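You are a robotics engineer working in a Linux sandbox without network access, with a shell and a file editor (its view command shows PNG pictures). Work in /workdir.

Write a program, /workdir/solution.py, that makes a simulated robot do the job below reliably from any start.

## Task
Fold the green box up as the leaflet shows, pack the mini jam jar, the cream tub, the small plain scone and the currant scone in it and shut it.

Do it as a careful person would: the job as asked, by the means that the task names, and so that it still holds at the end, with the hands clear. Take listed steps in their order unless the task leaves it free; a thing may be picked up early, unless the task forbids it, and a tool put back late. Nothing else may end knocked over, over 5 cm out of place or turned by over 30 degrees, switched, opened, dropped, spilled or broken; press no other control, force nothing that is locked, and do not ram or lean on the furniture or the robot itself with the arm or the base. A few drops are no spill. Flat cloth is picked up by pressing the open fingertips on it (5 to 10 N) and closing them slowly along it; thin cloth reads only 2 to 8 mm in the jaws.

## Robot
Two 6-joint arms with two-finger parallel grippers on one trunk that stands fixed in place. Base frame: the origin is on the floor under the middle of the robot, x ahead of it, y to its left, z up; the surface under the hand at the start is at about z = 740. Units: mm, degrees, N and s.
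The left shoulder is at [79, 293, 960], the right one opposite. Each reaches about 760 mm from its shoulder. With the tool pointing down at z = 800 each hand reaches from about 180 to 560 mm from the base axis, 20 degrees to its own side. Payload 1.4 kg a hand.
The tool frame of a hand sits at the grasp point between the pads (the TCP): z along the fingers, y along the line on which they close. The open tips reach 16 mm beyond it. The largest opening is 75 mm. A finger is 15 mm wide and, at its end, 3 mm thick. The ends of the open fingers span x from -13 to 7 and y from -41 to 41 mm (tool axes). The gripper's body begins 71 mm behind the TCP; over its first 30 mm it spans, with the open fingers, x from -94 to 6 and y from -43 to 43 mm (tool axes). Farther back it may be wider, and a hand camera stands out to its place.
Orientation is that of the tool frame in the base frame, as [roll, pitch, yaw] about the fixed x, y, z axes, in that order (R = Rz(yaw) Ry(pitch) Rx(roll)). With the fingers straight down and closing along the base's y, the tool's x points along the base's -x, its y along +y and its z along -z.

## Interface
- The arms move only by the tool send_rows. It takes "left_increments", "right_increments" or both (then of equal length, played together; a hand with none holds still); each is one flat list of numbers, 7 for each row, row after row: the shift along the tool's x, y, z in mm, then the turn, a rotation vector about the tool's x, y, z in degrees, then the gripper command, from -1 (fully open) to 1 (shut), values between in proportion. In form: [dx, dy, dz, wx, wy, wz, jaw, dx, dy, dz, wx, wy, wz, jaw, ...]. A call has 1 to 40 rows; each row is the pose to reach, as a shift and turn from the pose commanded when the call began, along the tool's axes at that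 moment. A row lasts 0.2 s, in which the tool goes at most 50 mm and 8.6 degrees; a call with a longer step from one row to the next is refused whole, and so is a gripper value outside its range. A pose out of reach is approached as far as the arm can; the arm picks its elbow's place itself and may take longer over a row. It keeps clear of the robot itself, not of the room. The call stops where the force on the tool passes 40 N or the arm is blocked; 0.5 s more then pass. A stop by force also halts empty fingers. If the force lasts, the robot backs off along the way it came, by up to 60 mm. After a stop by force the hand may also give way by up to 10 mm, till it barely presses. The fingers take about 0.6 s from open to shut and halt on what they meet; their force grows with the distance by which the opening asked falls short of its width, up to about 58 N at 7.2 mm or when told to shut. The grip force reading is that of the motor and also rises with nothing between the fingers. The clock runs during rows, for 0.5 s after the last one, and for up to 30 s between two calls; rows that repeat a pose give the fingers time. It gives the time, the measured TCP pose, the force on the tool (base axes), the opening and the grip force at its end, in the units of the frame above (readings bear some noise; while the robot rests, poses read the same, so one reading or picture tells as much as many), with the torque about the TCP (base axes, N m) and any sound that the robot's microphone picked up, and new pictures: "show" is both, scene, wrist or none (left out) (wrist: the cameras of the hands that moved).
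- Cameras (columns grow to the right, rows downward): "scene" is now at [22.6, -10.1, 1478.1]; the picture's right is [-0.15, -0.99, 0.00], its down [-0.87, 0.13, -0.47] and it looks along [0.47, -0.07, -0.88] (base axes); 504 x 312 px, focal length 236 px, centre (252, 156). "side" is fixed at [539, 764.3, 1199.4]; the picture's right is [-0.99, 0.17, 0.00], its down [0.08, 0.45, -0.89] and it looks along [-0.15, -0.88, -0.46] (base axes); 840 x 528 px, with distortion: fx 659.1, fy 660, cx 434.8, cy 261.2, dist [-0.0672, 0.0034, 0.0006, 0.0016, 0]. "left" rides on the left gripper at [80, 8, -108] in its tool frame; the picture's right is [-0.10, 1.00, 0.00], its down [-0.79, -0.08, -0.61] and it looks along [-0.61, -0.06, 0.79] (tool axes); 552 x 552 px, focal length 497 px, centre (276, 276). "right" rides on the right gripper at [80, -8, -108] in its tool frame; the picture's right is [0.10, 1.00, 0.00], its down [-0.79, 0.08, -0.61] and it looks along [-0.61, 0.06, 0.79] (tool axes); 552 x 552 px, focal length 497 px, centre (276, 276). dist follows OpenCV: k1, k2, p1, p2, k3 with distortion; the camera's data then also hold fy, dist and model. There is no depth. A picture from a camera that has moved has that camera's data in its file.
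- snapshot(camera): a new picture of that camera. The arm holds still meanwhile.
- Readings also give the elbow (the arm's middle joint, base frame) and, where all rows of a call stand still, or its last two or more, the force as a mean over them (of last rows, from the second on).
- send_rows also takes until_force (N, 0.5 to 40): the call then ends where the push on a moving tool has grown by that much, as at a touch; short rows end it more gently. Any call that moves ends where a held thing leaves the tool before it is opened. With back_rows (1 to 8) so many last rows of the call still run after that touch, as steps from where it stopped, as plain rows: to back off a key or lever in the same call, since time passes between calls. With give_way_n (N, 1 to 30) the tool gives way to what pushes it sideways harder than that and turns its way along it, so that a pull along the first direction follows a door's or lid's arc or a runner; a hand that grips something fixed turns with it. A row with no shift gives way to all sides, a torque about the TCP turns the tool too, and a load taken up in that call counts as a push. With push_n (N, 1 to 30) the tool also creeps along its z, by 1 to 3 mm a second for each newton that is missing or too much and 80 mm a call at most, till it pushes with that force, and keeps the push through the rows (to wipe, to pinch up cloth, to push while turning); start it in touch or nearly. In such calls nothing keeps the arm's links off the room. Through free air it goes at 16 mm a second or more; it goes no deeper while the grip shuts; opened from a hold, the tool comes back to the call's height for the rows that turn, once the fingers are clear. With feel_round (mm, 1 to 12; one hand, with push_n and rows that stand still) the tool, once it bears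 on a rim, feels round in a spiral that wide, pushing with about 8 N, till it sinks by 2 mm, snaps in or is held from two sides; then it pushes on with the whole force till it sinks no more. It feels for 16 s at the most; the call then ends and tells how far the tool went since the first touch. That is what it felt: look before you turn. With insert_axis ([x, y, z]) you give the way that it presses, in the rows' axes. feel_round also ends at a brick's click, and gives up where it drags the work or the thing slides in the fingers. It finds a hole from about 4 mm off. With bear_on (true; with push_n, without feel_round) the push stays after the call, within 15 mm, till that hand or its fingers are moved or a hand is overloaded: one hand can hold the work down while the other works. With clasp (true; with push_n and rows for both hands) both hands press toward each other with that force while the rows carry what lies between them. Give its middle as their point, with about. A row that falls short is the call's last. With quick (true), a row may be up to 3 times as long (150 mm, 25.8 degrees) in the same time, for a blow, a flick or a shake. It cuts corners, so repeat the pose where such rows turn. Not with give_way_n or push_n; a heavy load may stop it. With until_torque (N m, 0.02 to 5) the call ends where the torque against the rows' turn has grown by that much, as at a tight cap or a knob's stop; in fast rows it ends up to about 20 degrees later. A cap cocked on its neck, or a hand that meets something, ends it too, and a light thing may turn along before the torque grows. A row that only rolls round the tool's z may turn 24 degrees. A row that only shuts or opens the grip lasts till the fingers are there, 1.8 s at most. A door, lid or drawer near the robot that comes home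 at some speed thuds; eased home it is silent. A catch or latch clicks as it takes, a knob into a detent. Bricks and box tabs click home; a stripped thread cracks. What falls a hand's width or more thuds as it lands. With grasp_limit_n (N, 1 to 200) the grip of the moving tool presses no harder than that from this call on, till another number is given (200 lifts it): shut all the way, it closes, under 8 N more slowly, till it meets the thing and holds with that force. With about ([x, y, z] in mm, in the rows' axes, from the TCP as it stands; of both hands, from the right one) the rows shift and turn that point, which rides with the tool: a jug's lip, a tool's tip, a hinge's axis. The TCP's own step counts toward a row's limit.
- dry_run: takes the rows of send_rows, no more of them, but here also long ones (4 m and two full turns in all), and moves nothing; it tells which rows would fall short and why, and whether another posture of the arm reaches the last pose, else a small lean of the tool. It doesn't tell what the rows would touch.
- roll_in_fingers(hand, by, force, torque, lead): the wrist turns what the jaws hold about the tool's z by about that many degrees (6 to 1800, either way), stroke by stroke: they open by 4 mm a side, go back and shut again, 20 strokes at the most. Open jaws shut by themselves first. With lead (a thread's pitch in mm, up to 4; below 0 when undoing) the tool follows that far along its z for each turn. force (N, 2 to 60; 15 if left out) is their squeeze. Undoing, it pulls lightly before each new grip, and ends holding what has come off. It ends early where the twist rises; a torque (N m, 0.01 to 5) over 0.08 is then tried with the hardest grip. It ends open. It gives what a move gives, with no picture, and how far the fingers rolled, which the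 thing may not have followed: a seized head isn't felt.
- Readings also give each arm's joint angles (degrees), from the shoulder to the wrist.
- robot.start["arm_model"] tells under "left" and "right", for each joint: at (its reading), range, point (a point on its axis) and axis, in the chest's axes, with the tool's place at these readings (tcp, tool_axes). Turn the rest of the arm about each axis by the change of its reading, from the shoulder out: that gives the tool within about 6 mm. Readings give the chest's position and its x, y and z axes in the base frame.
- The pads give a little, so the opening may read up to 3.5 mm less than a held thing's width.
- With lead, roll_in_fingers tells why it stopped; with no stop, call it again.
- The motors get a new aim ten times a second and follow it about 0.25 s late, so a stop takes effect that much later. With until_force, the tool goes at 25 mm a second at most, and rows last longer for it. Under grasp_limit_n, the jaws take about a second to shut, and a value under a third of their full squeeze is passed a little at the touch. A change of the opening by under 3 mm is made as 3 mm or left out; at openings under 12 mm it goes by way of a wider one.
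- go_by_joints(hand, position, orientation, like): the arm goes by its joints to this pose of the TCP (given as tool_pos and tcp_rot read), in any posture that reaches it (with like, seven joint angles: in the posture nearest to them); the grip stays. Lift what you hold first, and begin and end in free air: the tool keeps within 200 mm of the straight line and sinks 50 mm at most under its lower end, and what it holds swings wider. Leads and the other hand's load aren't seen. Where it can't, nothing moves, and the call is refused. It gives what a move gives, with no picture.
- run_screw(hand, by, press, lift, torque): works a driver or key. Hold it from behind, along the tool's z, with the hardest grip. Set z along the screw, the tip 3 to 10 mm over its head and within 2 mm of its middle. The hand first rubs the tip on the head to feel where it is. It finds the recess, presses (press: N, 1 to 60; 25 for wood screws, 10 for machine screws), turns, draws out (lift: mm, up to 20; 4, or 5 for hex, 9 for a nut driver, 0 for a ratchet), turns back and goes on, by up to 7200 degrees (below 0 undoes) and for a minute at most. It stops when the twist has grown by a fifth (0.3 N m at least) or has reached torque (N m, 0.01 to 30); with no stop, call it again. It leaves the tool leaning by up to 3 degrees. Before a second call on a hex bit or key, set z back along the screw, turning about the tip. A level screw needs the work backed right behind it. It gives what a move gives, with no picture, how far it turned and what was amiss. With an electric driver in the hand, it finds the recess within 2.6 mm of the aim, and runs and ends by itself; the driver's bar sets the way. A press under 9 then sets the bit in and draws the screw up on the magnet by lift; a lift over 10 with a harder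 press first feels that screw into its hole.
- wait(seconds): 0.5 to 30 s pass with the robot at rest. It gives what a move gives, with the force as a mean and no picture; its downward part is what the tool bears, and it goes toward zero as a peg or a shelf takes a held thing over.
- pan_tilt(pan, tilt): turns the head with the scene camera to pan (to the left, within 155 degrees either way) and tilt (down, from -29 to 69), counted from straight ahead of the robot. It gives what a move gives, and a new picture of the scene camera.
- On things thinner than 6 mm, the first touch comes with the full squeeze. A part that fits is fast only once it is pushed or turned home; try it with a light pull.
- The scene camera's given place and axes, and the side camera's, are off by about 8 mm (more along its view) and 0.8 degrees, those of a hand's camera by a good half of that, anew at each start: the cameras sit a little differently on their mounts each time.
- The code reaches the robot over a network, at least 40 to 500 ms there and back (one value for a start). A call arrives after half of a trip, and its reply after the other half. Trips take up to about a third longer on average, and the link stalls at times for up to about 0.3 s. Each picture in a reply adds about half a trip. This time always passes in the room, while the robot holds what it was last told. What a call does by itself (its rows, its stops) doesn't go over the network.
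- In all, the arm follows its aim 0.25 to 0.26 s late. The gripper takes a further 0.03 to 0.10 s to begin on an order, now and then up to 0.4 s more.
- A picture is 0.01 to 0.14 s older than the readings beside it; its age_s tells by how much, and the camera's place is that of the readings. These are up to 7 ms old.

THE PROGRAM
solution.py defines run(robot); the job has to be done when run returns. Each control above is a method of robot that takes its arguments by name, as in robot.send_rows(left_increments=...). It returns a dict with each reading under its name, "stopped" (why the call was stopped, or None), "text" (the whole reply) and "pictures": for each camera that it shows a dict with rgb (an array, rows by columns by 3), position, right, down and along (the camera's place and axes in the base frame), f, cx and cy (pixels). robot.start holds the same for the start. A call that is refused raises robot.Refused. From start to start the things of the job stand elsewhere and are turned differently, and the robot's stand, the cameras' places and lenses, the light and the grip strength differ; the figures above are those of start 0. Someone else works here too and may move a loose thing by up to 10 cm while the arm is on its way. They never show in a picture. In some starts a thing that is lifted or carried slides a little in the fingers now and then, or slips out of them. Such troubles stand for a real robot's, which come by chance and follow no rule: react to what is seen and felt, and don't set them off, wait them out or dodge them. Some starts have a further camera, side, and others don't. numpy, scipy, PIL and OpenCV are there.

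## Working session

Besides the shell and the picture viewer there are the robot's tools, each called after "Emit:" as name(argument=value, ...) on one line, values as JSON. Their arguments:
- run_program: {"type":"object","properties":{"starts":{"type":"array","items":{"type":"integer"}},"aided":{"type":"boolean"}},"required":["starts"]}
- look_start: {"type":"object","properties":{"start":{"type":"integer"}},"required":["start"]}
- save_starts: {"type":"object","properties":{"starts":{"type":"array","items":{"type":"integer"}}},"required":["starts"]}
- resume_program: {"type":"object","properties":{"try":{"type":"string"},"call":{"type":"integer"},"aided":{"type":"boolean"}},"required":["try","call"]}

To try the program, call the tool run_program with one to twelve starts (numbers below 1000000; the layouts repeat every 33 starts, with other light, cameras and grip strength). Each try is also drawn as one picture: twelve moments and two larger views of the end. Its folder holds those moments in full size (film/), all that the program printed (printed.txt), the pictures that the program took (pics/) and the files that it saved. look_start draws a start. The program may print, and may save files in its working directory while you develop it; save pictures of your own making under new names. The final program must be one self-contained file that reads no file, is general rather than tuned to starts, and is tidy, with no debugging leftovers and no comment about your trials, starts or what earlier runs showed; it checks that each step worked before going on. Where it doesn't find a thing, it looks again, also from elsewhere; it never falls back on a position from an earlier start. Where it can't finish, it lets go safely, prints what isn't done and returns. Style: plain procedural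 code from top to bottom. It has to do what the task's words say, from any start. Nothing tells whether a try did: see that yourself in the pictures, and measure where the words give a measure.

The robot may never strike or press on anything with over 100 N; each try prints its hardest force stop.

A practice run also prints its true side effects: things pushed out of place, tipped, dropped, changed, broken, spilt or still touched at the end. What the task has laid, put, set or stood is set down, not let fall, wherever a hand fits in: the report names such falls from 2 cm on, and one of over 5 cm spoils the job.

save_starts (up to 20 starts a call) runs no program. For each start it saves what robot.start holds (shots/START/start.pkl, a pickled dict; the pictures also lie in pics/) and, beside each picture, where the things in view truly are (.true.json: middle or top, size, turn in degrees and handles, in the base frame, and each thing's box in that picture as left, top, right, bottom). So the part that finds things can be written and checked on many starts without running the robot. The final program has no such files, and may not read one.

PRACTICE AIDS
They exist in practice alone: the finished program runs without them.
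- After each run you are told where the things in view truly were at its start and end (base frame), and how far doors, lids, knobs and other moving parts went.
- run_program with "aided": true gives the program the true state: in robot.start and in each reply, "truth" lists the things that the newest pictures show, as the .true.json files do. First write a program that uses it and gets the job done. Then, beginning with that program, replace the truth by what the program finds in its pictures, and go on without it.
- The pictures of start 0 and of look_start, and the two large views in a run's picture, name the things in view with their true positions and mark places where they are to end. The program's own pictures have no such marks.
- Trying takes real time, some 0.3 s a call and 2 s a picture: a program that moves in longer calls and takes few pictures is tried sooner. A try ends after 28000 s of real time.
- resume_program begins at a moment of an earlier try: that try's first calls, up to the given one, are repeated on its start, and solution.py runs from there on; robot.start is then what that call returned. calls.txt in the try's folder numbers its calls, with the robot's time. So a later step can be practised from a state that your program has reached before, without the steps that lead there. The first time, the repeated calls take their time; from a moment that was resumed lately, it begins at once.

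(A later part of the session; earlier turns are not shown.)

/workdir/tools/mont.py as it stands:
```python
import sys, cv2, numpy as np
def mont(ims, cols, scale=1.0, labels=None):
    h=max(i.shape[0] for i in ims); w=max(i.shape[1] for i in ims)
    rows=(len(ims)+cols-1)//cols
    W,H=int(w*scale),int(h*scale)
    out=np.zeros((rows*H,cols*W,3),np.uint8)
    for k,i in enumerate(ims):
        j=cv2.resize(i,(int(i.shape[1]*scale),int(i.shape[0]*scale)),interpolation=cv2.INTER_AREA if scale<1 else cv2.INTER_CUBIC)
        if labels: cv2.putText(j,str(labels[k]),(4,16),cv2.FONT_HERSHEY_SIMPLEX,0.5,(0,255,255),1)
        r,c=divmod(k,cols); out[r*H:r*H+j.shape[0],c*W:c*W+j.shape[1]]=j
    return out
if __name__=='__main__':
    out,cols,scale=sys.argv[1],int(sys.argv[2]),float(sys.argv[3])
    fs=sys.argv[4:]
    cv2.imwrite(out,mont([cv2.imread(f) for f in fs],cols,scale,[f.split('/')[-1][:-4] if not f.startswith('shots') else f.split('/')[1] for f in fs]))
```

```bash
cd /workdir && cat src/g_fold.py
```

```text
# ---------------------------------------------------------------- poses and looks for the folding

def folded(angles):
    """The estimate with some creases set otherwise."""
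    x = S.x.copy()
    x[[CREASE[name] for name in angles]] = list(angles.values())
    return x


def on_panel(angles, name, point, off=0):
    """Where a point of the flat blank lies, so far off its panel's middle plane, and the panel's axes."""
    rotations, shifts = panel_frames(folded(angles))
    k = NAMES.index(name)
    return rotations[k] @ (*point, off) + shifts[k], rotations[k]


def touch(angles, name, point, off, yaw, lean, force=0, gap=0, finger=0):
    """A fingertip at a point of a panel, pushing it the way it folds."""
    place, axes = on_panel(angles, name, point, off)
    return pose(*place, yaw + S.x[BOX][2], turned(lean, S.x[BOX][2]), gap, finger, axes[:, 2] * force)


def astride(angles, name, point, heading, flip, gap=0):
    """The jaws on either face of a panel, the hand lying in its plane toward a heading."""
    place, axes = on_panel(angles, name, point)
    along, across = -np.array([cos(heading), sin(heading), 0]), flip * np.array([-sin(heading), cos(heading), 0])
    return pose_of(place, axes @ np.c_[across, np.cross(along, across), along], gap)


def box_shift(x, y, z):
    return np.r_[turned((x, y), S.x[BOX][2]), z]


def agreement(shots, x):
    """About how many more square mm of green than of other colours the box would cover in pictures."""
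    rotations, shifts = panel_frames(x)
    total = 0
    for shot in shots:
        mask = np.zeros(shot.green.shape, np.uint8)
        for k, name in enumerate(NAMES):
            corners = np.array(PANELS[name][3]) @ rotations[k][:, :2].T + shifts[k]
            cv2.fillPoly(mask, [np.int32(np.clip(project(shot, corners) - 0.5, -4000, 4000) * 8)], 1, shift=3)
        covered = (mask > shot.hidden)
        scale = np.linalg.norm(shot.eye - (*x[BOX][:2], 0)) / shot.f
        total += (2 * np.count_nonzero(shot.green[covered] > 0.13) - covered.sum()) * scale ** 2
    return total


def scan(shots, index, values, cost):
    """The one value for some entries of the estimate that fits the pictures best. Leaving the present
    value has a cost for each unit."""
    x, scores = S.x.copy(), []
    for value in values:
        x[index] = value
        scores.append(agreement(shots, x) - min(cost * abs(value - S.x[index[0]]), 1200))
    return values[np.argmax(scores)]


def align(shots, scans, reach):
    """Bring the estimate near enough to the pictures for the fit by edges. Each scan names creases and
    the range that they may be in; reach is how far the box may have slid."""
    expected = S.x.copy()
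    for share in (1, 0.5, 0.25):
        for *names, low, high in scans:
            index = [CREASE[name] for name in names]
            S.x[index] = expected[index]
            S.x[index] = scan(shots, index, np.arange(low, high + 1, 3), 80)
            expect(index, None, 3, afresh=True)
        for k, span in zip(range(BOX.start, BOX.stop), (reach, reach, reach / 3)):
            S.x[k] = scan(shots, [k], S.x[k] + np.linspace(-span, span, 11) * share, 0)
    log("aligned", S.x[BOX] - expected[BOX], [(s[0], round(expected[CREASE[s[0]]]), round(crease(s[0]))) for s in scans])  #DEV
    expect(BOX, None, [4, 4, 1.2])


def study(shots, scans=()):
    """Correct the estimate by pictures, searching wider if the box is not where it was left."""
    before = S.x.copy(), S.cov.copy()
    note_study(shots, scans)  #DEV
    for reach in (15, 60, 120):
        S.x, S.cov = before[0].copy(), before[1].copy()
        align(shots, scans, reach)
        fitted = False
        for shot in shots:
            aim_camera(shot)
            fitted = bool(fit_box(shot, 0.55)) or fitted
        if fitted:
            compare()  #DEV
            return
    raise Failed("the box is not to be made out")


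def glance(*scans):
    study([take("scene")], scans)


def standby_pose(hand):
    """Beside the box, with a view of its walls or, once it is packed, of its lid."""
    s = SIDE[hand]
    if len(S.packed) == len(THINGS):
        return on_box(pose(s * 225, -25, 190, s * 80, (s * 42, -6), 75))
    return on_box(pose(s * 205, -35, 150, s * 75, (s * 6, 0), 75))


def stand_by(hand):
    if np.linalg.norm((here(hand) - standby_pose(hand))[:7]) > 25:
        travel(hand, standby_pose(hand), 150)
    if S.arm[hand].unsure:
        jump(hand, standby_pose(hand))


def inspect(hand, *scans):
    """Look at the box with the head and, from beside it, with a hand."""
    stand_by(hand)
    shots = [take("scene")]
    keep_truth()  #DEV
    shots.append(take(hand))
    keep_truth(True)  #DEV
    study(shots, scans)


def let_go(hand, gap, shift=(0, 0, 70)):
    """Ease off, open the jaws, and leave by a shift in the box frame."""
    p = changed(here(hand), gap=gap)
    move(hand, changed(here(hand)), p, p, p, changed(p, box_shift(*shift)), step=20)


def grips_card(hand):
    return 0.9 < S.reply[hand + "_finger_gap"] < 8


# ---------------------------------------------------------------- front and back wall

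def press_floor(brace=0, meanwhile=None):
    """Hold the floor down with the left hand, bracing it toward the robot by some newtons. The right
    hand may take up the load as the floor sinks: meanwhile gives its pose for each share of it."""
    p, shares = on_box(pose(-28, 20, 3, -4, (-20, 8))), (0.15, 0.3, 0.45, 0.6, 0.8, 1)
    if np.linalg.norm(tip("left") - p[:3]) > 14:
        travel("left", changed(p, z=10 + 44 * sin(crease("floor"))), 120)
        move("left", p, step=5)
        paths = {"left": [changed(p, push=share * box_shift(0, -brace, -22)) for share in shares]}
        if meanwhile:
            paths["right"] = [meanwhile(min(share / 0.45, 1)) for share in shares]
        move_both(paths, step=14)
        state("left", "floor")  #DEV
    expect_crease("floor", 0, 0)


def draw_up_ear(hand, tilt):
    """Nothing gets under the flat blank, so an ear is drawn up by the friction at its edge."""
    s, name = SIDE[hand], hand + " back ear"

    def at_edge(angle, inward=0, up=0):
        p = touch({name: angle}, name, (s * 157.4, 89), -0.5, 0, (s * (tilt - 0.6 * angle), -pitch))
        return changed(p, 0.08 * pitch * Z, push=on_panel({name: angle}, name, (0, 0))[1] @ (-s * inward, 0, up))

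    for pitch in range(0, 25, 4):
        if reaches(hand, at_edge(35), margin=8):
            break
    log("pitch", pitch)  #DEV
    travel(hand, changed(at_edge(0), box_shift(s * 6, 0, 12)), 100)
    move(hand, changed(at_edge(0), box_shift(s * 4, 0, 0), push=-4 * Z), at_edge(0, 6.5, -6), step=5)
    state(hand, "edge")  #DEV
    move(hand, *[at_edge(a, 6.5, min(a / 18, 0.8)) for a in range(0, 43, 7)], step=10, spin=5)
    peek("lifted", hand)  #DEV
    move(hand, *[changed(here(hand), box_shift(s * x, 0, z)) for x, z in ((0, 0), (15, 20), (40, 30))], step=15)
    expect_crease(name, 10, 7)


def fold_back_ear(hand):
    """Get under a back ear and press it flat, so that it stays upright."""
    s, name = SIDE[hand], hand + " back ear"

    def at(angle, force=0):
        out, off, tilt = (np.interp(angle, (0, 50, 120), v) for v in ((47, 42, 42), (-8, -3, -3), (50, 40, 18)))
        p = touch({name: angle}, name, (s * (EAR_X + out), 100), off, s * angle / 8.5, (s * tilt, -10), force)
        return changed(p, z=max(p[2], 3), push=p[8:11])

    travel(hand, changed(at(0), box_shift(s * 30, 0, 30)), 110)
    move(hand, changed(at(0), box_shift(s * 25, 0, 5)), changed(at(0), box_shift(s * 15, 0, 0)), at(0), step=9)
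    move(hand, *[at(a, a / 70) for a in range(15, 170, 15)], at(172, 3), at(172, 3), step=14)
    peek("flat", hand)  #DEV
    move(hand, at(150, 1), at(120), at(90), changed(at(85), box_shift(s * 10, 0, 60)), step=20)
    expect_crease(name, 90, 3)
    expect(CREASE["back"], None, 0.2 * crease("back"))
    inspect(hand, (name, -12, 110))
    return crease(name) > 60


def ear_grip(ear, angle, lean, gap=0, force=0):
    """The jaws on the left or right back ear, with the back wall at an angle."""
    y, z = turned((40, 33), angle) + (WALL_Y, CARD / 2)
    return on_box(pose(SIDE[ear] * EAR_X, y, z, 0, (0, lean), gap, push=-force * Z))


def longest_stroke(hand, ear):
    """By how much a hand can turn the back wall in one grip: from its reach to its camera's lowest."""
    leans = [lean for lean in range(-30, 3) if reaches(hand, ear_grip(ear, crease("back"), lean), margin=10)]
    return max(leans, default=-30) + 57


def swing_back_wall(hand, ear, end):
    """Take the back wall by an ear and turn it up. Returns the hand's pose for each angle."""
    start, lean = crease("back"), min(longest_stroke(hand, ear) - 57, max(end - crease("back") - 51, -12))

    def at(angle, gap=0, force=0):
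        return ear_grip(ear, angle, lean - (angle - start), gap, force)

    for _ in range(3):
        travel(hand, changed(ear_grip(ear, start, lean - 12, 36), box_shift(0, -15, 70)), 150)
        move(hand, at(start, 36), step=20)
        set_jaws(hand, 0)
        state(hand, "ear")  #DEV
        if grips_card(hand):
            move(hand, *[at(a, 0, 4.5) for a in np.linspace(start, end, 5)[1:]], step=10, spin=5)
            peek("swung", "scene")  #DEV
            return at
        let_go(hand, 36, (0, -15, 70))
        inspect(hand)
    raise Failed("the back wall's ear could not be gripped")


def bend_back_wall(hand, ear, end):
    """Bend the back wall so that it keeps a part of the angle."""
    end = min(end, crease("back") + longest_stroke(hand, ear))
    at, stays = swing_back_wall(hand, ear, end), 0.6 * (end - 14)
    move(hand, at(stays + 8, 0, 2), step=10, spin=5)
    let_go(hand, 36, (0, -20, 70))
    expect_crease("back", stays - 2, 3)


def fold_first_ear():
    press_floor()
    inspect("right")
    for tilt in (14, 12, 16, 13, 15, 11, 17, 14):
        press_floor()
        draw_up_ear("right", tilt)
        inspect("right")
        if crease("right back ear") > 7 and fold_back_ear("right"):
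            break
    else:
        raise Failed("no ear of the flat box could be lifted")
    let_go("left", 0)
    aside, short, askew = S.sites["front wall"] - S.x[BOX]
    if abs(aside) > 20 or short > 12 or abs(askew) > 7:
        bring_blank(S.sites["front wall"])


def start_back_wall():
    """Bend the back wall by its first ear. The blank then rocks back and lifts its front."""
    hand = "right" if longest_stroke("right", "right") > 38 else "left"
    log("strokes", [longest_stroke(h, "right") for h in HANDS])  #DEV
    rest(OTHER[hand])
    for end in (51, 56, 60):
        bend_back_wall(hand, "right", end)
        expect_crease("floor", crease("back"), 3)
        inspect(hand, ("back", "floor", 0, 40))
        if crease("floor") > 12:
            return
    raise Failed("the back wall does not stay bent")


def rock_back():
    """Tip the blank back on its lid, which lifts its front off the table."""
    p = on_box(pose(40, 150, 5, 0, (15, -25)))
    travel("right", changed(p, z=60), 130)
    move("right", p, changed(p, z=60), step=12)
    expect_crease("floor", crease("back"), 3)
    inspect("right", ("floor", 0, 30))


def fold_front_wall():
    """Get a finger under the front wall and press it over so far that it stays upright."""
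    def at(angle, force=0):
        gap, x, y = (np.interp(angle, (25, 90, 150), v) for v in ((72, 42, 32), (22, 26, 26), (-38, -31, -29)))
        off = -2 - 19 * sin(max(90 + y - angle, 0))
        return touch({"floor": 0, "front": angle}, "front", (34, -WALL_Y - 47), off, 88, (x, y), force, gap, -1)

    for _ in range(4):
        start = max(crease("front") - 8, 22)
        if start > 22:
            press_floor(3.5)
        elif crease("floor") < 12:
            rock_back()
        travel("right", changed(at(start), box_shift(0, -34, 42)), 130)
        move("right", at(start), step=14)
        if start == 22:
            press_floor(3.5, lambda share: at(22 + 6 * share, 1.6 * share))
        expect_crease("front", start + 3, 6)
        glance()
        peek("pressed", "scene"); state("right")  #DEV
        angle, force = sweep("right", at, start + 6, 165, 1.9, 11)
        if 135 < angle < 156:
            angle, force = sweep("right", at, angle, 163, force, 17)
        peek("over", "scene")  #DEV
        farthest = tip("right")
        move("right", *[at(a, force * (a - 90) / 80) for a in (150, 130, 110, 90)], at(75),
             changed(at(75), box_shift(0, -25, 45)), step=20)
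        let_go("left", 0, (0, 0, 120))
        stand_by("left")
        expect_crease("front", 86, 3)
        expect_crease("floor", crease("back"), 3)
        for hand in HANDS:
            expect_crease(hand + " front ear", -36, 6)
        inspect("right", ("floor", 0, 30), ("front", 0, 100), ("left front ear", "right front ear", -45, 6))
        _, y, z = to_box(farthest)
        stays = min(0.6 * (np.degrees(np.arctan2(z - CARD, -WALL_Y - y)) - 13), crease("front"))
        log("stays", stays)  #DEV
        if stays > 77:
            return
        expect_crease("front", stays, 4)
    raise Failed("the front wall does not stay up")


def front_grip(hand, angles, gap=0, force=0):
    s = SIDE[hand]
    return changed(astride(angles, "front", (s * 58, -100), s * 18 - 90, s, gap), push=-force * Z)


def carry_box(hand, site):
    """Take the box, which a hand holds by its front wall, to a site and hold it down there. A long way
    leads round by the front, to keep the lid off what stands behind."""
    upright = {"floor": 0, "front": 88}
    way = [changed(front_grip(hand, upright), 6 * Z)]
    expect(BOX, site)
    way.append(changed(front_grip(hand, upright), 6 * Z))
    if abs(way[1][0] - way[0][0]) > 40:
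        way[1:1] = [changed(p, -45 * Y) for p in way]
    move(hand, *way, front_grip(hand, upright), front_grip(hand, upright, 0, 7), step=10)
    expect_crease("floor", 0, 0.5)
    expect_crease("front", 88, 1.5)
    inspect(OTHER[hand], ("back", 5, 65))


def hold_front(hand, site):
    """Take the box by its front wall and hold it down at a site."""
    for _ in range(3):
        p = front_grip(hand, {}, 40)
        p[3:6] = front_grip(hand, {"front": min(crease("front"), 100 - crease("floor"))})[3:6]
        travel(hand, changed(p, -60 * tool_pose(p)[1][:, 2]), 160)
        move(hand, p, step=20)
        set_jaws(hand, 0)
        state(hand, "front")  #DEV
        if grips_card(hand):
            carry_box(hand, site)
            return
        let_go(hand, 40)
        inspect(hand, ("floor", 0, 30), ("front", 50, 100))
    raise Failed("the front wall could not be gripped")


# ---------------------------------------------------------------- ears and side walls

def fold_front_ear(hand):
    s, name = SIDE[hand], hand + " front ear"

    def at(angle, force=0):
        return touch({name: angle}, name, (s * (EAR_X + 42), -103), -5, s * (angle / 4.9 - 20), (s * 12, -8), force)

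    for _ in range(3):
        start = min(crease(name), 60)
        travel(hand, at(start - 25), 120)
        move(hand, *[at(a, np.clip((a - start) / 70, 0, 2.5)) for a in np.arange(start - 20, 170, 15)],
             at(172, 2.5), at(172, 2.5), step=14)
        peek("flat", hand)  #DEV
        move(hand, at(150, 1), at(120), at(90), changed(at(85), z=110), step=20)
        expect_crease(name, 94, 3)
        inspect(hand, (name, -42, 110))
        if crease(name) > 70:
            return
    raise Failed(f"the {name} does not stay in")


def flap_pose(hand, outer, curl, roll, gap=0, force=0, out=36, y=-5, pitch=32, off=None):
    """One fingertip on the back of a side's inner wall. The side is up by outer and bent over by curl."""
    s, top = SIDE[hand], min(max(curl / 2, curl - 13), 90)
    off = -4 - 26 * np.tan(np.radians(max(0, 100 - roll - outer - curl))) if off is None else off
    place, axes = on_panel({hand + " outer": outer, hand + " top": top, hand + " inner": curl - top, "floor": 0},
                           hand + " inner", (s * (INNER_X + out), y), off)
    gap = np.clip((105 - s * to_box(place)[0]) / cos(roll), 0, 70) if gap is None else gap
    tool = turn(Z * S.x[BOX][2]) @ turn(Y * s * roll) @ turn(X * pitch) @ FINGERS_DOWN
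    return pose_of(place, tool, gap, -s, axes[:, 2] * force)


def raise_side(hand):
    """Bend a side up so that it stays off the table. The other hand lifts the box to let a finger under."""
    s, holder = SIDE[hand], OTHER[hand]

    def at(outer, curl=0, force=0, off=None):
        return flap_pose(hand, outer, curl, 50, 0, force, 42, 0, 28, off)

    for _ in range(3):
        low, under = changed(here(holder)), changed(at(0, off=0), 6.5 * Z)
        move(holder, low, changed(low, 45 * Z), step=15)
        travel(hand, changed(under, box_shift(s * 36, 0, 5)), 115)
        move(hand, under, step=14)
        move(holder, low, changed(low, push=-12 * Z), step=12)
        move(hand, *[at(a, a / 4, a / 75) for a in (25, 37, 50, 62, 75, 88)], step=15)
        peek("up", "scene")  #DEV
        move(hand, at(65, 10, 0.3), at(38), changed(at(33), box_shift(s * 25, 0, 0)),
             changed(at(33), box_shift(s * 25, 0, 90)), step=20)
        expect_crease(hand + " outer", 40, 3)
        inspect(hand, (hand + " outer", 0, 60))
        if crease(hand + " outer") > 25:
            return
    raise Failed(f"the {hand} side does not stay up")


def roll_side(hand):
    """Stand a side up and roll its inner wall over the ears, till the open jaws are astride both."""
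    start = flap_pose(hand, crease(hand + " outer") - 6, 0, 50, 45)
    travel(hand, changed(start, box_shift(SIDE[hand] * 25, 0, 0)), 150)
    move(hand, flap_pose(hand, crease(hand + " outer") - 2, 0, 50, 45), step=20)
    for stage in ((65, 4, 50, 45, 0.6), (90, 25, 48, 52, 2), (90, 60, 42, 52, 3), (90, 90, 30, None, 3.5),
                  (90, 105, 24, None, 4), (90, 125, 17, None, 4), (90, 150, 6, None, 3)):
        move(hand, flap_pose(hand, *stage), step=12, spin=4)
        peek(stage[:2], "scene+" + hand)  #DEV


def seat_pose(hand, z, gap, force=0, inward=0):
    """The jaws astride a side wall, with the palm over its top and the camera clear of the platform."""
    point = SIDE[hand] * (99.5 - inward), np.clip(PLATFORM_Y + 236 - S.x[BOX][1], 10, 24), z
    return on_box(pose_of(point, turn(X * 41) @ FINGERS_DOWN, gap, 0, -force * Z, 82))


def seat_side(hand):
    """Pinch the inner wall home and press on the top till its tabs click into the floor."""
    move(hand, seat_pose(hand, 32, 38, inward=14), seat_pose(hand, 17, 36, inward=12), step=12)
    for _ in range(3):
        move(hand, *[seat_pose(hand, 17, 0)] * 6, grasp_limit_n=200)
        move(hand, *[seat_pose(hand, 17, 0)] * 2, grasp_limit_n=6)
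        state(hand, "pinched")  #DEV
        heard = ""
        for force in (12, 17, 21, 24):
            move(hand, seat_pose(hand, 14, 0, force), step=8)
            state(hand, force)  #DEV
            heard += S.reply.get("heard") or ""
            if "click" in heard:
                break
        move(hand, seat_pose(hand, 14, 0, 8), step=10, grasp_limit_n=200)
        peek("seated", "scene+" + hand)  #DEV
        if "click" in heard:
            for part, angle in (("outer", 90), ("top", 90), ("inner", 90), ("front ear", 90), ("back ear", 90)):
                expect_crease(f"{hand} {part}", angle, 1)
            return
        move(hand, seat_pose(hand, 20, 0), *[seat_pose(hand, 20, 22, inward=5)] * 3, step=10)
    raise Failed(f"the {hand} side wall does not lock")


def fold_left():
    """Fold the left ears in and bend the back wall and the left side up, while the right hand holds the box."""
    hold_front("right", S.sites["left ears"])
    fold_front_ear("left")
    if not any(fold_back_ear("left") for _ in range(3)):
        raise Failed("the left back ear does not stay in")
    for _ in range(4):
        bend_back_wall("left", "left", 96)
        inspect("left", ("back", 10, 70))
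        if crease("back") > max(33, 87 - longest_stroke("right", "right")):
            break
    if np.linalg.norm(S.sites["sides"] - S.sites["left ears"]) > 5:
        carry_box("right", S.sites["sides"])
    raise_side("left")
    let_go("right", 40, (20, 0, 90))
    inspect("right", ("floor", 0, 45))


def fold_right():
    hold_front("left", S.sites["sides"])
    fold_front_ear("right")
    raise_side("right")


def stand_back_wall():
    """Turn the back wall upright and hold the box down by it, which frees the left hand."""
    for _ in range(3):
        at = swing_back_wall("right", "right", 89)
        if not move("right", at(89, 0, 15), step=10, again=False):
            move("right", at(89, 0, 11), step=10)
        expect_crease("back", 87, 3)
        let_go("left", 40, (-20, 0, 90))
        inspect("left")
        if crease("back") > 85:
            return
        move("right", at(89, 0, 4.5), at(52, 0, 3), step=10, spin=5)
        let_go("right", 36, (0, -20, 70))
        expect_crease("back", 42, 4)
        inspect("right", ("floor", 0, 45), ("back", 20, 65))
        hold_front("left", S.sites["sides"])
    raise Failed("the back wall does not come upright")


def lock_sides():
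    roll_side("left")
    seat_side("left")
    let_go("right", 36, (0, -10, 70))
    inspect("right")
    save("one")  #DEV
    roll_side("right")
    seat_side("right")
    for hand in HANDS:
        move(hand, seat_pose(hand, 18, 0))
        let_go(hand, 30, (0, -20, 100))
        stand_by(hand)
    inspect("right")


def fold_box():
    for step in (fold_first_ear, start_back_wall, fold_front_wall, fold_left, fold_right, stand_back_wall,
                 lock_sides):
        step()
        save(step.__name__)  #DEV
```

```bash
cd /workdir && cat src/d_see.py
```

```text
# ---------------------------------------------------------------- seeing the box

def given_camera(picture):
    view = Rotation.from_matrix(np.array([picture[k] for k in ("right", "down", "along")]).T)
    return TABLE_AXES @ (np.array(picture["position"]) - TABLE_ORIGIN), TABLE_AXES @ view.as_matrix()


def project(shot, points):
    local = (points - shot.eye) @ shot.view
    return local[..., :2] / np.maximum(local[..., 2:], 1) * shot.f + shot.centre


def rays(shot, pixels):
    flat = (np.asarray(pixels, float) - shot.centre) / shot.f
    return np.concatenate([flat, np.ones_like(flat[..., :1])], -1) @ shot.view.T


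def sample(image, pixels, outside=0.0):
    return ndimage.map_coordinates(image, [pixels[..., 1] - 0.5, pixels[..., 0] - 0.5], np.float32,
                                   order=1, cval=outside)


def aim_camera(shot):
    """Set a picture's camera by the estimate, and how its place and turn depend on the estimate."""
    slope = np.zeros((6, SIZE))
    if shot.camera == "scene":
        shot.eye, shot.view = shot.given[0] + S.x[HEAD][:3], turn(S.x[HEAD][3:]) @ shot.given[1]
        slope[:, HEAD] = np.eye(6)
    else:
        errors, (offset, view) = arm_errors(shot.camera), S.arm[shot.camera].mount
        place, axes, points, joint_axes, frames = chain(shot.camera, shot.joints, errors)
        shot.eye, shot.view = place + axes @ (offset + errors[26:29]), axes @ turn(errors[29:]) @ view
        turns = np.r_[joint_axes, [X, Y]]
        shifts = np.radians(np.cross(turns, shot.eye - np.r_[points, points[:1], points[:1]]))
        own = slope[:, ARM[shot.camera]:ARM[shot.camera] + 32]
        own[:, [0, 1, 2, 3, 4, 5, 24, 25]] = np.c_[shifts, turns].T
        own[:3, 6:24] = np.hstack([np.eye(3), *frames[:5]])
        own[:3, 26:29] = own[3:, 29:] = axes
    shot.slope = slope


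def cover(shot, mask, spheres):
    depths = (spheres[:, :3] - shot.eye) @ shot.view[:, 2]
    for centre, radius, depth in zip(project(shot, spheres[:, :3]), spheres[:, 3], depths):
        if depth > radius and abs(centre).max() < 3000:
            stretch = np.sqrt(1 + np.sum(((centre - shot.centre) / shot.f) ** 2))
            cv2.circle(mask, np.int32(centre).tolist(), int(radius * shot.f / depth * stretch), 1, -1)


def robot_mask(shot):
    """Where the robot's own parts hide the table in a picture."""
    mask = np.zeros(shot.rgb.shape[:2], np.uint8)
    for hand in HANDS:
        gap = S.reply[hand + "_finger_gap"]
        if hand != shot.camera:
            cover(shot, mask, body_spheres(hand, link_angles(hand), gap) + (0, 0, 0, 6))
            continue
        place, axes = true_pose(hand)
        parts = [[(8, y, z) for y in (-47, 47) for z in (-64, -80)] + [(-94, -47, -64), (-94, 47, -64)]]
        for s in (-1, 1):
            parts.append([(x, s * (gap / 2 + y), z) for x, thick, z in
                          ((8, 3, 16), (-5, 3, 16), (8, 25, -50), (8, 25, -66), (-94, 25, -50))
                          for y in (0, thick)])
        for part in parts:
            hull = cv2.convexHull(np.int32(project(shot, place + np.array(part) @ axes.T)))
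            cv2.fillConvexPoly(mask, hull, 1)
            cv2.polylines(mask, [hull], True, 1, 14 if S.arm[hand].mounted else 50)
    return mask


def steady_picture(camera):
    """A picture taken once the arm has stopped swinging, which takes longer when it is stretched out."""
    if camera != "scene" and read_joints(camera)[2] < 65:
        call("wait", seconds=1.2)
    for _ in range(6):
        picture = call("snapshot", camera=camera)["pictures"][camera]
        if camera == "scene":
            break
        place, axes = read_pose(camera)
        if np.linalg.norm(place + axes @ S.arm[camera].mount[0] - given_camera(picture)[0]) < 1.8:
            break
        log("unsteady", np.linalg.norm(place + axes @ S.arm[camera].mount[0] - given_camera(picture)[0]))  #DEV
        call("wait", seconds=0.8)
    return picture


def add_colours(shot):
    shot.smooth = cv2.GaussianBlur(shot.rgb.astype(np.float32), (0, 0), 0.7) + 4
    red, green, blue = shot.smooth.transpose(2, 0, 1)
    shot.green = np.log(green / np.maximum(red, 0.9 * blue))
    shot.contrast = (green - red) / cv2.GaussianBlur(green, (0, 0), 8)


def take(camera, picture=None):
    """A new picture with its camera, its greenness and what hides parts of it."""
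    picture = picture or steady_picture(camera)
    shot = SimpleNamespace(camera=camera, rgb=np.asarray(picture["rgb"]), f=picture["f"],
                           centre=np.array([picture["cx"], picture["cy"]]), given=given_camera(picture),
                           joints=None if camera == "scene" else link_angles(camera))
    aim_camera(shot)
    add_colours(shot)
    shot.hidden = robot_mask(shot)
    return shot


def cast(eye, directions, frames):
    """How many lengths of each direction it is from the eye to each panel's nearer face."""
    rotations, shifts = frames
    starts = np.einsum("ki,kij->kj", eye - shifts, rotations)[:, None]
    ways = directions @ rotations
    reach = (np.sign(starts[..., 2]) * CARD / 2 - starts[..., 2]) / (ways[..., 2] + 1e-9)
    hit = panel_at(starts + ways * reach[..., None]) == np.arange(len(NAMES))[:, None]
    return np.where(hit & (reach > 0), reach, np.inf)


def visible_edges(shot, frames):
    """The edge points that should show as a border of green: panels, points, pixels, normals."""
    rotations, shifts = frames[0][EDGE_PANEL], frames[1][EDGE_PANEL]
    middle = np.einsum("nij,nj->ni", rotations, EDGE_POINT) + shifts
    outward = np.einsum("nij,nj->ni", rotations, EDGE_NORMAL)
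    face = rotations[:, :, 2] * np.sign(np.sum((shot.eye - middle) * rotations[:, :, 2], 1))[:, None]
    points = middle + face * CARD / 2
    pixels = project(shot, points)
    along = project(shot, points + np.cross(face, outward)) - pixels
    normals = along[:, ::-1] * (1, -1) / (np.linalg.norm(along, axis=1)[:, None] + 1e-9)
    spread = np.sum((project(shot, points + outward) - pixels) * normals, 1)
    normals *= np.sign(spread)[:, None]
    cut_width = np.sum((project(shot, points - face * CARD) - pixels) * normals, 1)
    depth = (points - shot.eye) @ shot.view[:, 2]
    keep = (depth > 30) & (abs(spread) * depth > 0.15 * shot.f) & (sample(shot.hidden, pixels, 1) == 0)
    keep = np.flatnonzero(keep)
    open_view = cast(shot.eye, rays(shot, pixels[keep]), frames).min(0) > depth[keep] - 5
    beyond = cast(shot.eye, rays(shot, pixels[keep] + 1.5 * normals[keep]), frames).min(0)
    keep = keep[open_view & (np.isinf(beyond) | (EDGE_CUT[keep] & (cut_width[keep] > 2.5)))]
    return EDGE_PANEL[keep], points[keep], pixels[keep], normals[keep]


def edge_slopes(shot, x, frames, panels, points, pixels, normals):
    """How far each edge point moves along its normal with the camera, the box and each crease."""
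    depth = (points - shot.eye) @ shot.view[:, 2]
    pull = np.c_[normals, -np.sum(normals * (pixels - shot.centre), 1) / shot.f]
    pull = (pull * (shot.f / depth)[:, None]) @ shot.view.T
    columns = [-pull, -np.radians(np.cross(points - shot.eye, pull)), pull[:, :2],
               np.radians(np.cross(points - (*x[BOX][:2], 0), pull))[:, 2:]]
    for k, name in enumerate(NAMES):
        _, point, axis, _ = PANELS[name]
        arm = points - (frames[0][k] @ (*point, 0) + frames[1][k])
        columns.append(np.radians(np.cross(arm, pull) @ (frames[0][k] @ axis)) * CARRIED[name][panels])
    return np.column_stack(columns)


def find_borders(shot, pixels, normals, ranges):
    """How far along its normal from each pixel green ends; nan where it does not within range."""
    steps = np.arange(-int(ranges.max()) - 5, int(ranges.max()) + 6)
    line = pixels[:, None] + normals[:, None] * steps[:, None]
    green, contrast = sample(shot.green, line, np.nan), sample(shot.contrast, line, np.nan)
    inside = 2 if shot.camera == "scene" else 3
    fits = (green[:, 5 - inside:-5 - inside] > 0.13) & (np.minimum(green[:, 7:-3], green[:, 9:-1]) < 0.11)
    fits &= (sample(shot.hidden, line, 1)[:, 5:-5] == 0) & (abs(steps[5:-5]) <= ranges[:, None])
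    drop = np.nan_to_num(contrast[:, 4:-6] - contrast[:, 6:-4])
    best = (drop * fits * (1 - 0.4 * abs(steps[5:-5]) / ranges[:, None])).argmax(1)
    best, rows = np.clip(best, 1, drop.shape[1] - 2), np.arange(len(pixels))
    before, peak, after = (drop[rows, best + k] for k in (-1, 0, 1))
    fine = np.clip((before - after) / np.minimum(2 * (before - 2 * peak + after), -1e-6), -0.5, 0.5)
    return np.where(fits[rows, best] & (peak > 0.04), steps[5:-5][best] + fine, np.nan)


def fit_box(shot, least=0.55):
    """Correct the whole estimate by the box's edges in a picture. Returns for each panel how many
    of its edge points were met and how many should show, or None where the picture does not fit."""
    link = np.r_[shot.slope, np.eye(SIZE)[BOX.start:]]
    jitter = np.zeros(len(link))
    jitter[:6] = [0.2] * 3 + [0.03] * 3 if shot.camera == "scene" else [0.6] * 3 + [0.15] * 3
    prior = link @ S.cov @ link.T + np.diag(jitter ** 2)
    eye, view, change, unit = shot.eye, shot.view, np.zeros(len(link)), np.eye(len(link))
    for share in (2.5, 2, 1.5, 1, 0.7, 0.45, 0.3, 0.15, 0.07, 0, 0):
        x = np.r_[S.x[:BOX.start], S.x[BOX.start:] + change[6:]]
        shot.eye, shot.view = eye + change[:3], turn(change[3:6]) @ view
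        frames = panel_frames(x)
        panels, points, pixels, normals = visible_edges(shot, frames)
        if len(panels) < 15:
            break
        slopes = edge_slopes(shot, x, frames, panels, points, pixels, normals)
        ranges = np.minimum(share * np.sqrt(np.sum(slopes @ prior * slopes, 1)), 40 * share) + 4
        offsets = find_borders(shot, pixels, normals, ranges)
        found = np.isfinite(offsets)
        slopes, ranges, target = slopes[found], ranges[found], offsets[found] + slopes[found] @ change
        for _ in range(4):
            miss = target - slopes @ change
            weights = 1 / (1 + (4 * miss / ranges) ** 2) / (ranges / 2.5) ** 2
            information = slopes.T @ (slopes * weights[:, None])
            pull = np.linalg.solve(unit + information @ prior, slopes.T @ (weights * target))
            change = prior @ pull
    met = abs(offsets) < 2.5 if len(panels) >= 15 else np.zeros(0, bool)
    show_fit(shot, pixels, met, change, prior)  #DEV
    if met.sum() < max(15, least * len(met)):
        aim_camera(shot)
        return None
    gain = S.cov @ link.T
    S.x = S.x + gain @ pull
    S.cov = S.cov - gain @ np.linalg.solve(unit + information @ prior, information) @ gain.T
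    S.cov = (S.cov + S.cov.T) / 2
    return {name: (met[panels == k].sum(), (panels == k).sum()) for k, name in enumerate(NAMES)}


def find_fingertip(shot, column, row):
    """The pixel of the fingertip that is to be near a pixel, told by the finger's own hue; or None."""
    hue = np.log(shot.smooth[..., ::2] / shot.smooth[..., 1:2])
    root = column + (50 if column > shot.centre[0] else -50)
    own = np.median(hue[row + 120:row + 150, root - 15:root + 15], (0, 1))
    unlike = np.linalg.norm(hue[row - 50:row + 90, column - 60:column + 60] - own, axis=2)
    labels = ndimage.label(ndimage.binary_opening(unlike < np.median(unlike[:60]) / 2, np.ones((4, 4))))[0]
    finger = labels == np.bincount(labels[-1], minlength=2)[1:].argmax() + 1
    rows, columns = np.nonzero(finger)
    if len(rows) < 600 or not 5 < rows.min() < 100 or not 8 < finger[rows.min() + 8].sum() < 22:
        return None
    return column - 59.5 + columns[rows < rows.min() + 4].mean(), row - 50.3 + rows.min()


def fit_fingertips(shot):
    """Find where a hand's camera sits from its open fingertips, once two pictures agree on them."""
    arm, half = S.arm[shot.camera], S.reply[shot.camera + "_finger_gap"] / 2 + 1.2
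    corners = np.array([(7.5, -half, 16), (7.5, half, 16)])

    def seen(errors):
        local = (corners - arm.mount[0] - errors[:3]) @ turn(errors[3:]) @ arm.mount[1]
        return local[:, :2] / local[:, 2:] * shot.f + shot.centre

    found = [find_fingertip(shot, *pixel) for pixel in seen(np.zeros(6)).astype(int)]
    if not all(found):
        return
    agreeing = [other for other in arm.sightings if abs(other - found).max() < 1.6]
    arm.sightings.append(np.array(found))
    if not agreeing:
        return
    found, index = (agreeing[0] + found) / 2, np.arange(26, 32) + ARM[shot.camera]
    for _ in range(2):
        slope = np.array([(seen(S.x[index] + e) - seen(S.x[index])).ravel() for e in np.eye(6)]).T
        gain = S.cov[:, index] @ slope.T
        gain = gain @ np.linalg.inv(slope @ gain[index] + 1.5 * np.eye(4))
        S.x = S.x + gain @ (found - seen(S.x[index])).ravel()
        S.cov = S.cov - gain @ slope @ S.cov[index]
    log("fingertips", shot.camera, np.ravel(found), (found - seen(S.x[index])).ravel(), S.x[index])  #DEV
    arm.mounted = True
    aim_camera(shot)
    shot.hidden = robot_mask(shot)
```

```bash
cd /workdir && ls runs/101_start425 runs/101_start425/study | head -100; ls runs/101_start425/pics | tail -20; tail -30 runs/101_start425/calls.txt | cut -c1-200
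```

```text
runs/101_start425:
cal.pkl
calls.txt
failed.pkl
film
film.png
fold_first_ear.pkl
fold_front_wall.pkl
fold_left.pkl
fold_right.pkl
laid_out.pkl
log.txt
moves.txt
pics
printed.txt
solution.py
stand_back_wall.pkl
start_back_wall.pkl
study

runs/101_start425/study:
195.pkl
202.pkl
209.pkl
235.pkl
241.pkl
265.pkl
272.pkl
278.pkl
285.pkl
294.pkl
303.pkl
312.pkl
321.pkl
325.pkl
334.pkl
338.pkl
344.pkl
350.pkl
359.pkl
368.pkl
386.pkl
377_scene.json
377_scene.png
378_right.json
378_right.png
383_scene.json
383_scene.png
384_right.json
384_right.png
392_scene.json
392_scene.png
393_right.json
393_right.png
401_scene.json
401_scene.png
402_left.json
402_left.png
419_scene.json
419_scene.png
420_right.json
420_right.png
361 913.8 s send_rows
362 916.1 s send_rows
363 919.4 s send_rows
364 920.9 s send_rows
365 925.0 s send_rows
366 927.1 s send_rows
367 927.5 s snapshot
368 928.1 s snapshot
369 933.8 s send_rows
370 935.5 s send_rows
371 937.4 s send_rows
372 940.0 s send_rows
373 941.4 s send_rows
374 943.1 s send_rows
375 944.3 s send_rows
376 945.6 s send_rows
377 947.1 s send_rows
378 949.5 s send_rows
379 951.6 s send_rows
380 952.9 s send_rows
381 954.9 s send_rows
382 956.1 s send_rows
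383 960.4 s send_rows
384 964.5 s send_rows
385 964.9 s snapshot
386 965.4 s snapshot
387 971.6 s send_rows
388 974.5 s send_rows
389 976.5 s send_rows
390 980.8 s send_rows
```

```bash
cd /workdir && rm -f view/a.png && python3 tools/mont.py view/a.png 2 1.3 runs/101_start425/pics/401_scene.png runs/101_start425/pics/402_left.png runs/101_start425/pics/419_scene.png runs/101_start425/pics/420_right.png; tail -12 runs/101_start425/moves.txt | cut -c1-250
```

```text
-1 -169.237 366.761 38.323 2.586 -4.878 -32.131 30.029 1.0 -2.598 -0.039 -1.5 0.0 18.376 14.227 144.09 -3.977 96.405 18.588 18.818 14.976 143.293 -3.441 96.915 18.108 18.819 13.802 143.421 -5.871 94.251 19.242 1.0 1.0 -1.0 1.0 1.0 -1.0 -2.3 -0.9 4.0
-1 -182.024 394.677 17.0 0.865 0.619 -40.995 36.0 0.0 0.0 0.0 0.0 82.0 22.933 22.458 144.27 -21.853 103.706 17.867 22.496 23.189 144.681 -22.286 103.193 17.395 22.604 22.155 144.056 -22.074 103.506 17.519 -1.0 1.0 1.0 -1.0 -1.0 -1.0 -0.1 -0.4 3.0
-1 -194.022 394.496 17.0 0.865 0.619 -40.995 0.0 0.0 0.0 0.0 0.0 82.0 20.657 21.912 145.551 -23.055 102.296 16.02 20.219 21.158 145.958 -23.501 101.794 15.537 20.346 21.45 145.593 -23.909 101.988 14.978 -1.0 -1.0 1.0 -1.0 -1.0 -1.0 2.4 -1.6 -0.5
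-1 -194.022 394.496 17.0 0.865 0.619 -40.995 0.0 0.0 0.0 0.0 0.0 82.0 20.657 21.912 145.551 -23.055 102.296 16.02 20.219 21.158 145.958 -23.501 101.794 15.537 20.284 21.437 145.627 -23.958 101.89 14.845 -1.0 -1.0 1.0 -1.0 -1.0 -1.0 2.5 -1.2 -0.6
-1 -194.022 394.496 14.0 0.865 0.619 -40.995 0.0 0.0 0.0 0.0 -12.0 82.0 20.678 25.137 147.152 -18.865 101.737 16.023 20.332 25.887 147.552 -18.325 101.227 15.558 20.354 22.962 145.625 -24.599 102.032 14.837 -0.786 1.0 1.0 1.0 -1.0 -0.97 0.4 -0.2 13.6
-1 -194.022 394.496 14.0 0.865 0.619 -40.995 0.0 0.0 0.0 0.0 -8.0 82.0 20.672 24.326 146.638 -20.544 101.924 16.023 20.301 23.576 145.838 -20.984 102.369 15.559 20.337 23.029 145.44 -24.699 102.014 14.703 -0.843 -1.0 -1.0 -1.0 0.871 -0.968 -1.9 0.1 2
1 5.556 391.399 112.07 0.492 0.444 -51.721 36.0 0.0 0.0 0.0 0.0 0.0 53.708 20.793 117.784 4.448 127.503 40.283 54.149 20.011 117.01 4.996 128.006 40.771 53.776 20.817 117.862 4.099 127.521 40.435 1.0 -1.0 -1.0 1.0 1.0 1.0 0.7 -0.2 -1.6
1 111.32 340.992 150.0 75.865 5.999 0.091 75.0 0.0 0.0 0.0 0.0 0.0 36.478 19.867 97.818 58.867 83.734 -38.993 36.035 20.611 97.029 59.398 83.221 -39.473 36.067 19.931 97.657 58.894 83.398 -39.203 -1.0 1.0 -1.0 1.0 -1.0 -1.0 -1.6 -0.5 0.1
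-1 -194.022 394.496 170.0 0.865 0.619 -40.995 35.0 0.0 0.0 0.0 0.0 82.0 20.441 -5.724 130.542 19.548 102.162 15.847 20.002 -6.502 129.758 20.099 101.982 15.363 20.197 -5.962 130.854 19.139 102.158 15.276 -1.0 -1.0 -1.0 1.0 -0.368 -1.0 -1.1 0.5 -2.2
-1 -415.0 280.0 280.0 0.0 0.0 -30.0 75.0 0.0 0.0 0.0 0.0 0.0 -35.55 -18.694 110.301 66.5 71.704 -32.503 -35.995 -17.946 109.506 67.034 71.189 -32.984 -35.648 -18.473 110.547 66.215 71.961 -32.206 -1.0 1.0 -1.0 1.0 -1.0 -1.0 -0.1 -1.9 -1.6
1 111.32 340.992 170.0 75.865 5.999 0.091 75.0 0.0 0.0 0.0 0.0 0.0 36.459 18.943 94.433 63.178 83.733 -39.012 36.022 18.167 93.659 63.714 83.232 -39.494 35.931 18.917 94.542 62.972 83.32 -39.436 -1.0 -1.0 -1.0 1.0 -1.0 -1.0 -0.1 -0.2 -1.3
1 415.0 280.0 280.0 0.0 0.0 -30.0 75.0 0.0 0.0 0.0 0.0 0.0 -34.455 -20.992 111.081 64.417 73.039 -30.743 -34.9 -20.245 110.287 64.951 72.524 -31.224 -34.978 -20.576 110.781 64.593 72.775 -30.987 -1.0 1.0 -1.0 1.0 -1.0 -1.0 -0.2 2.0 -2.6
```

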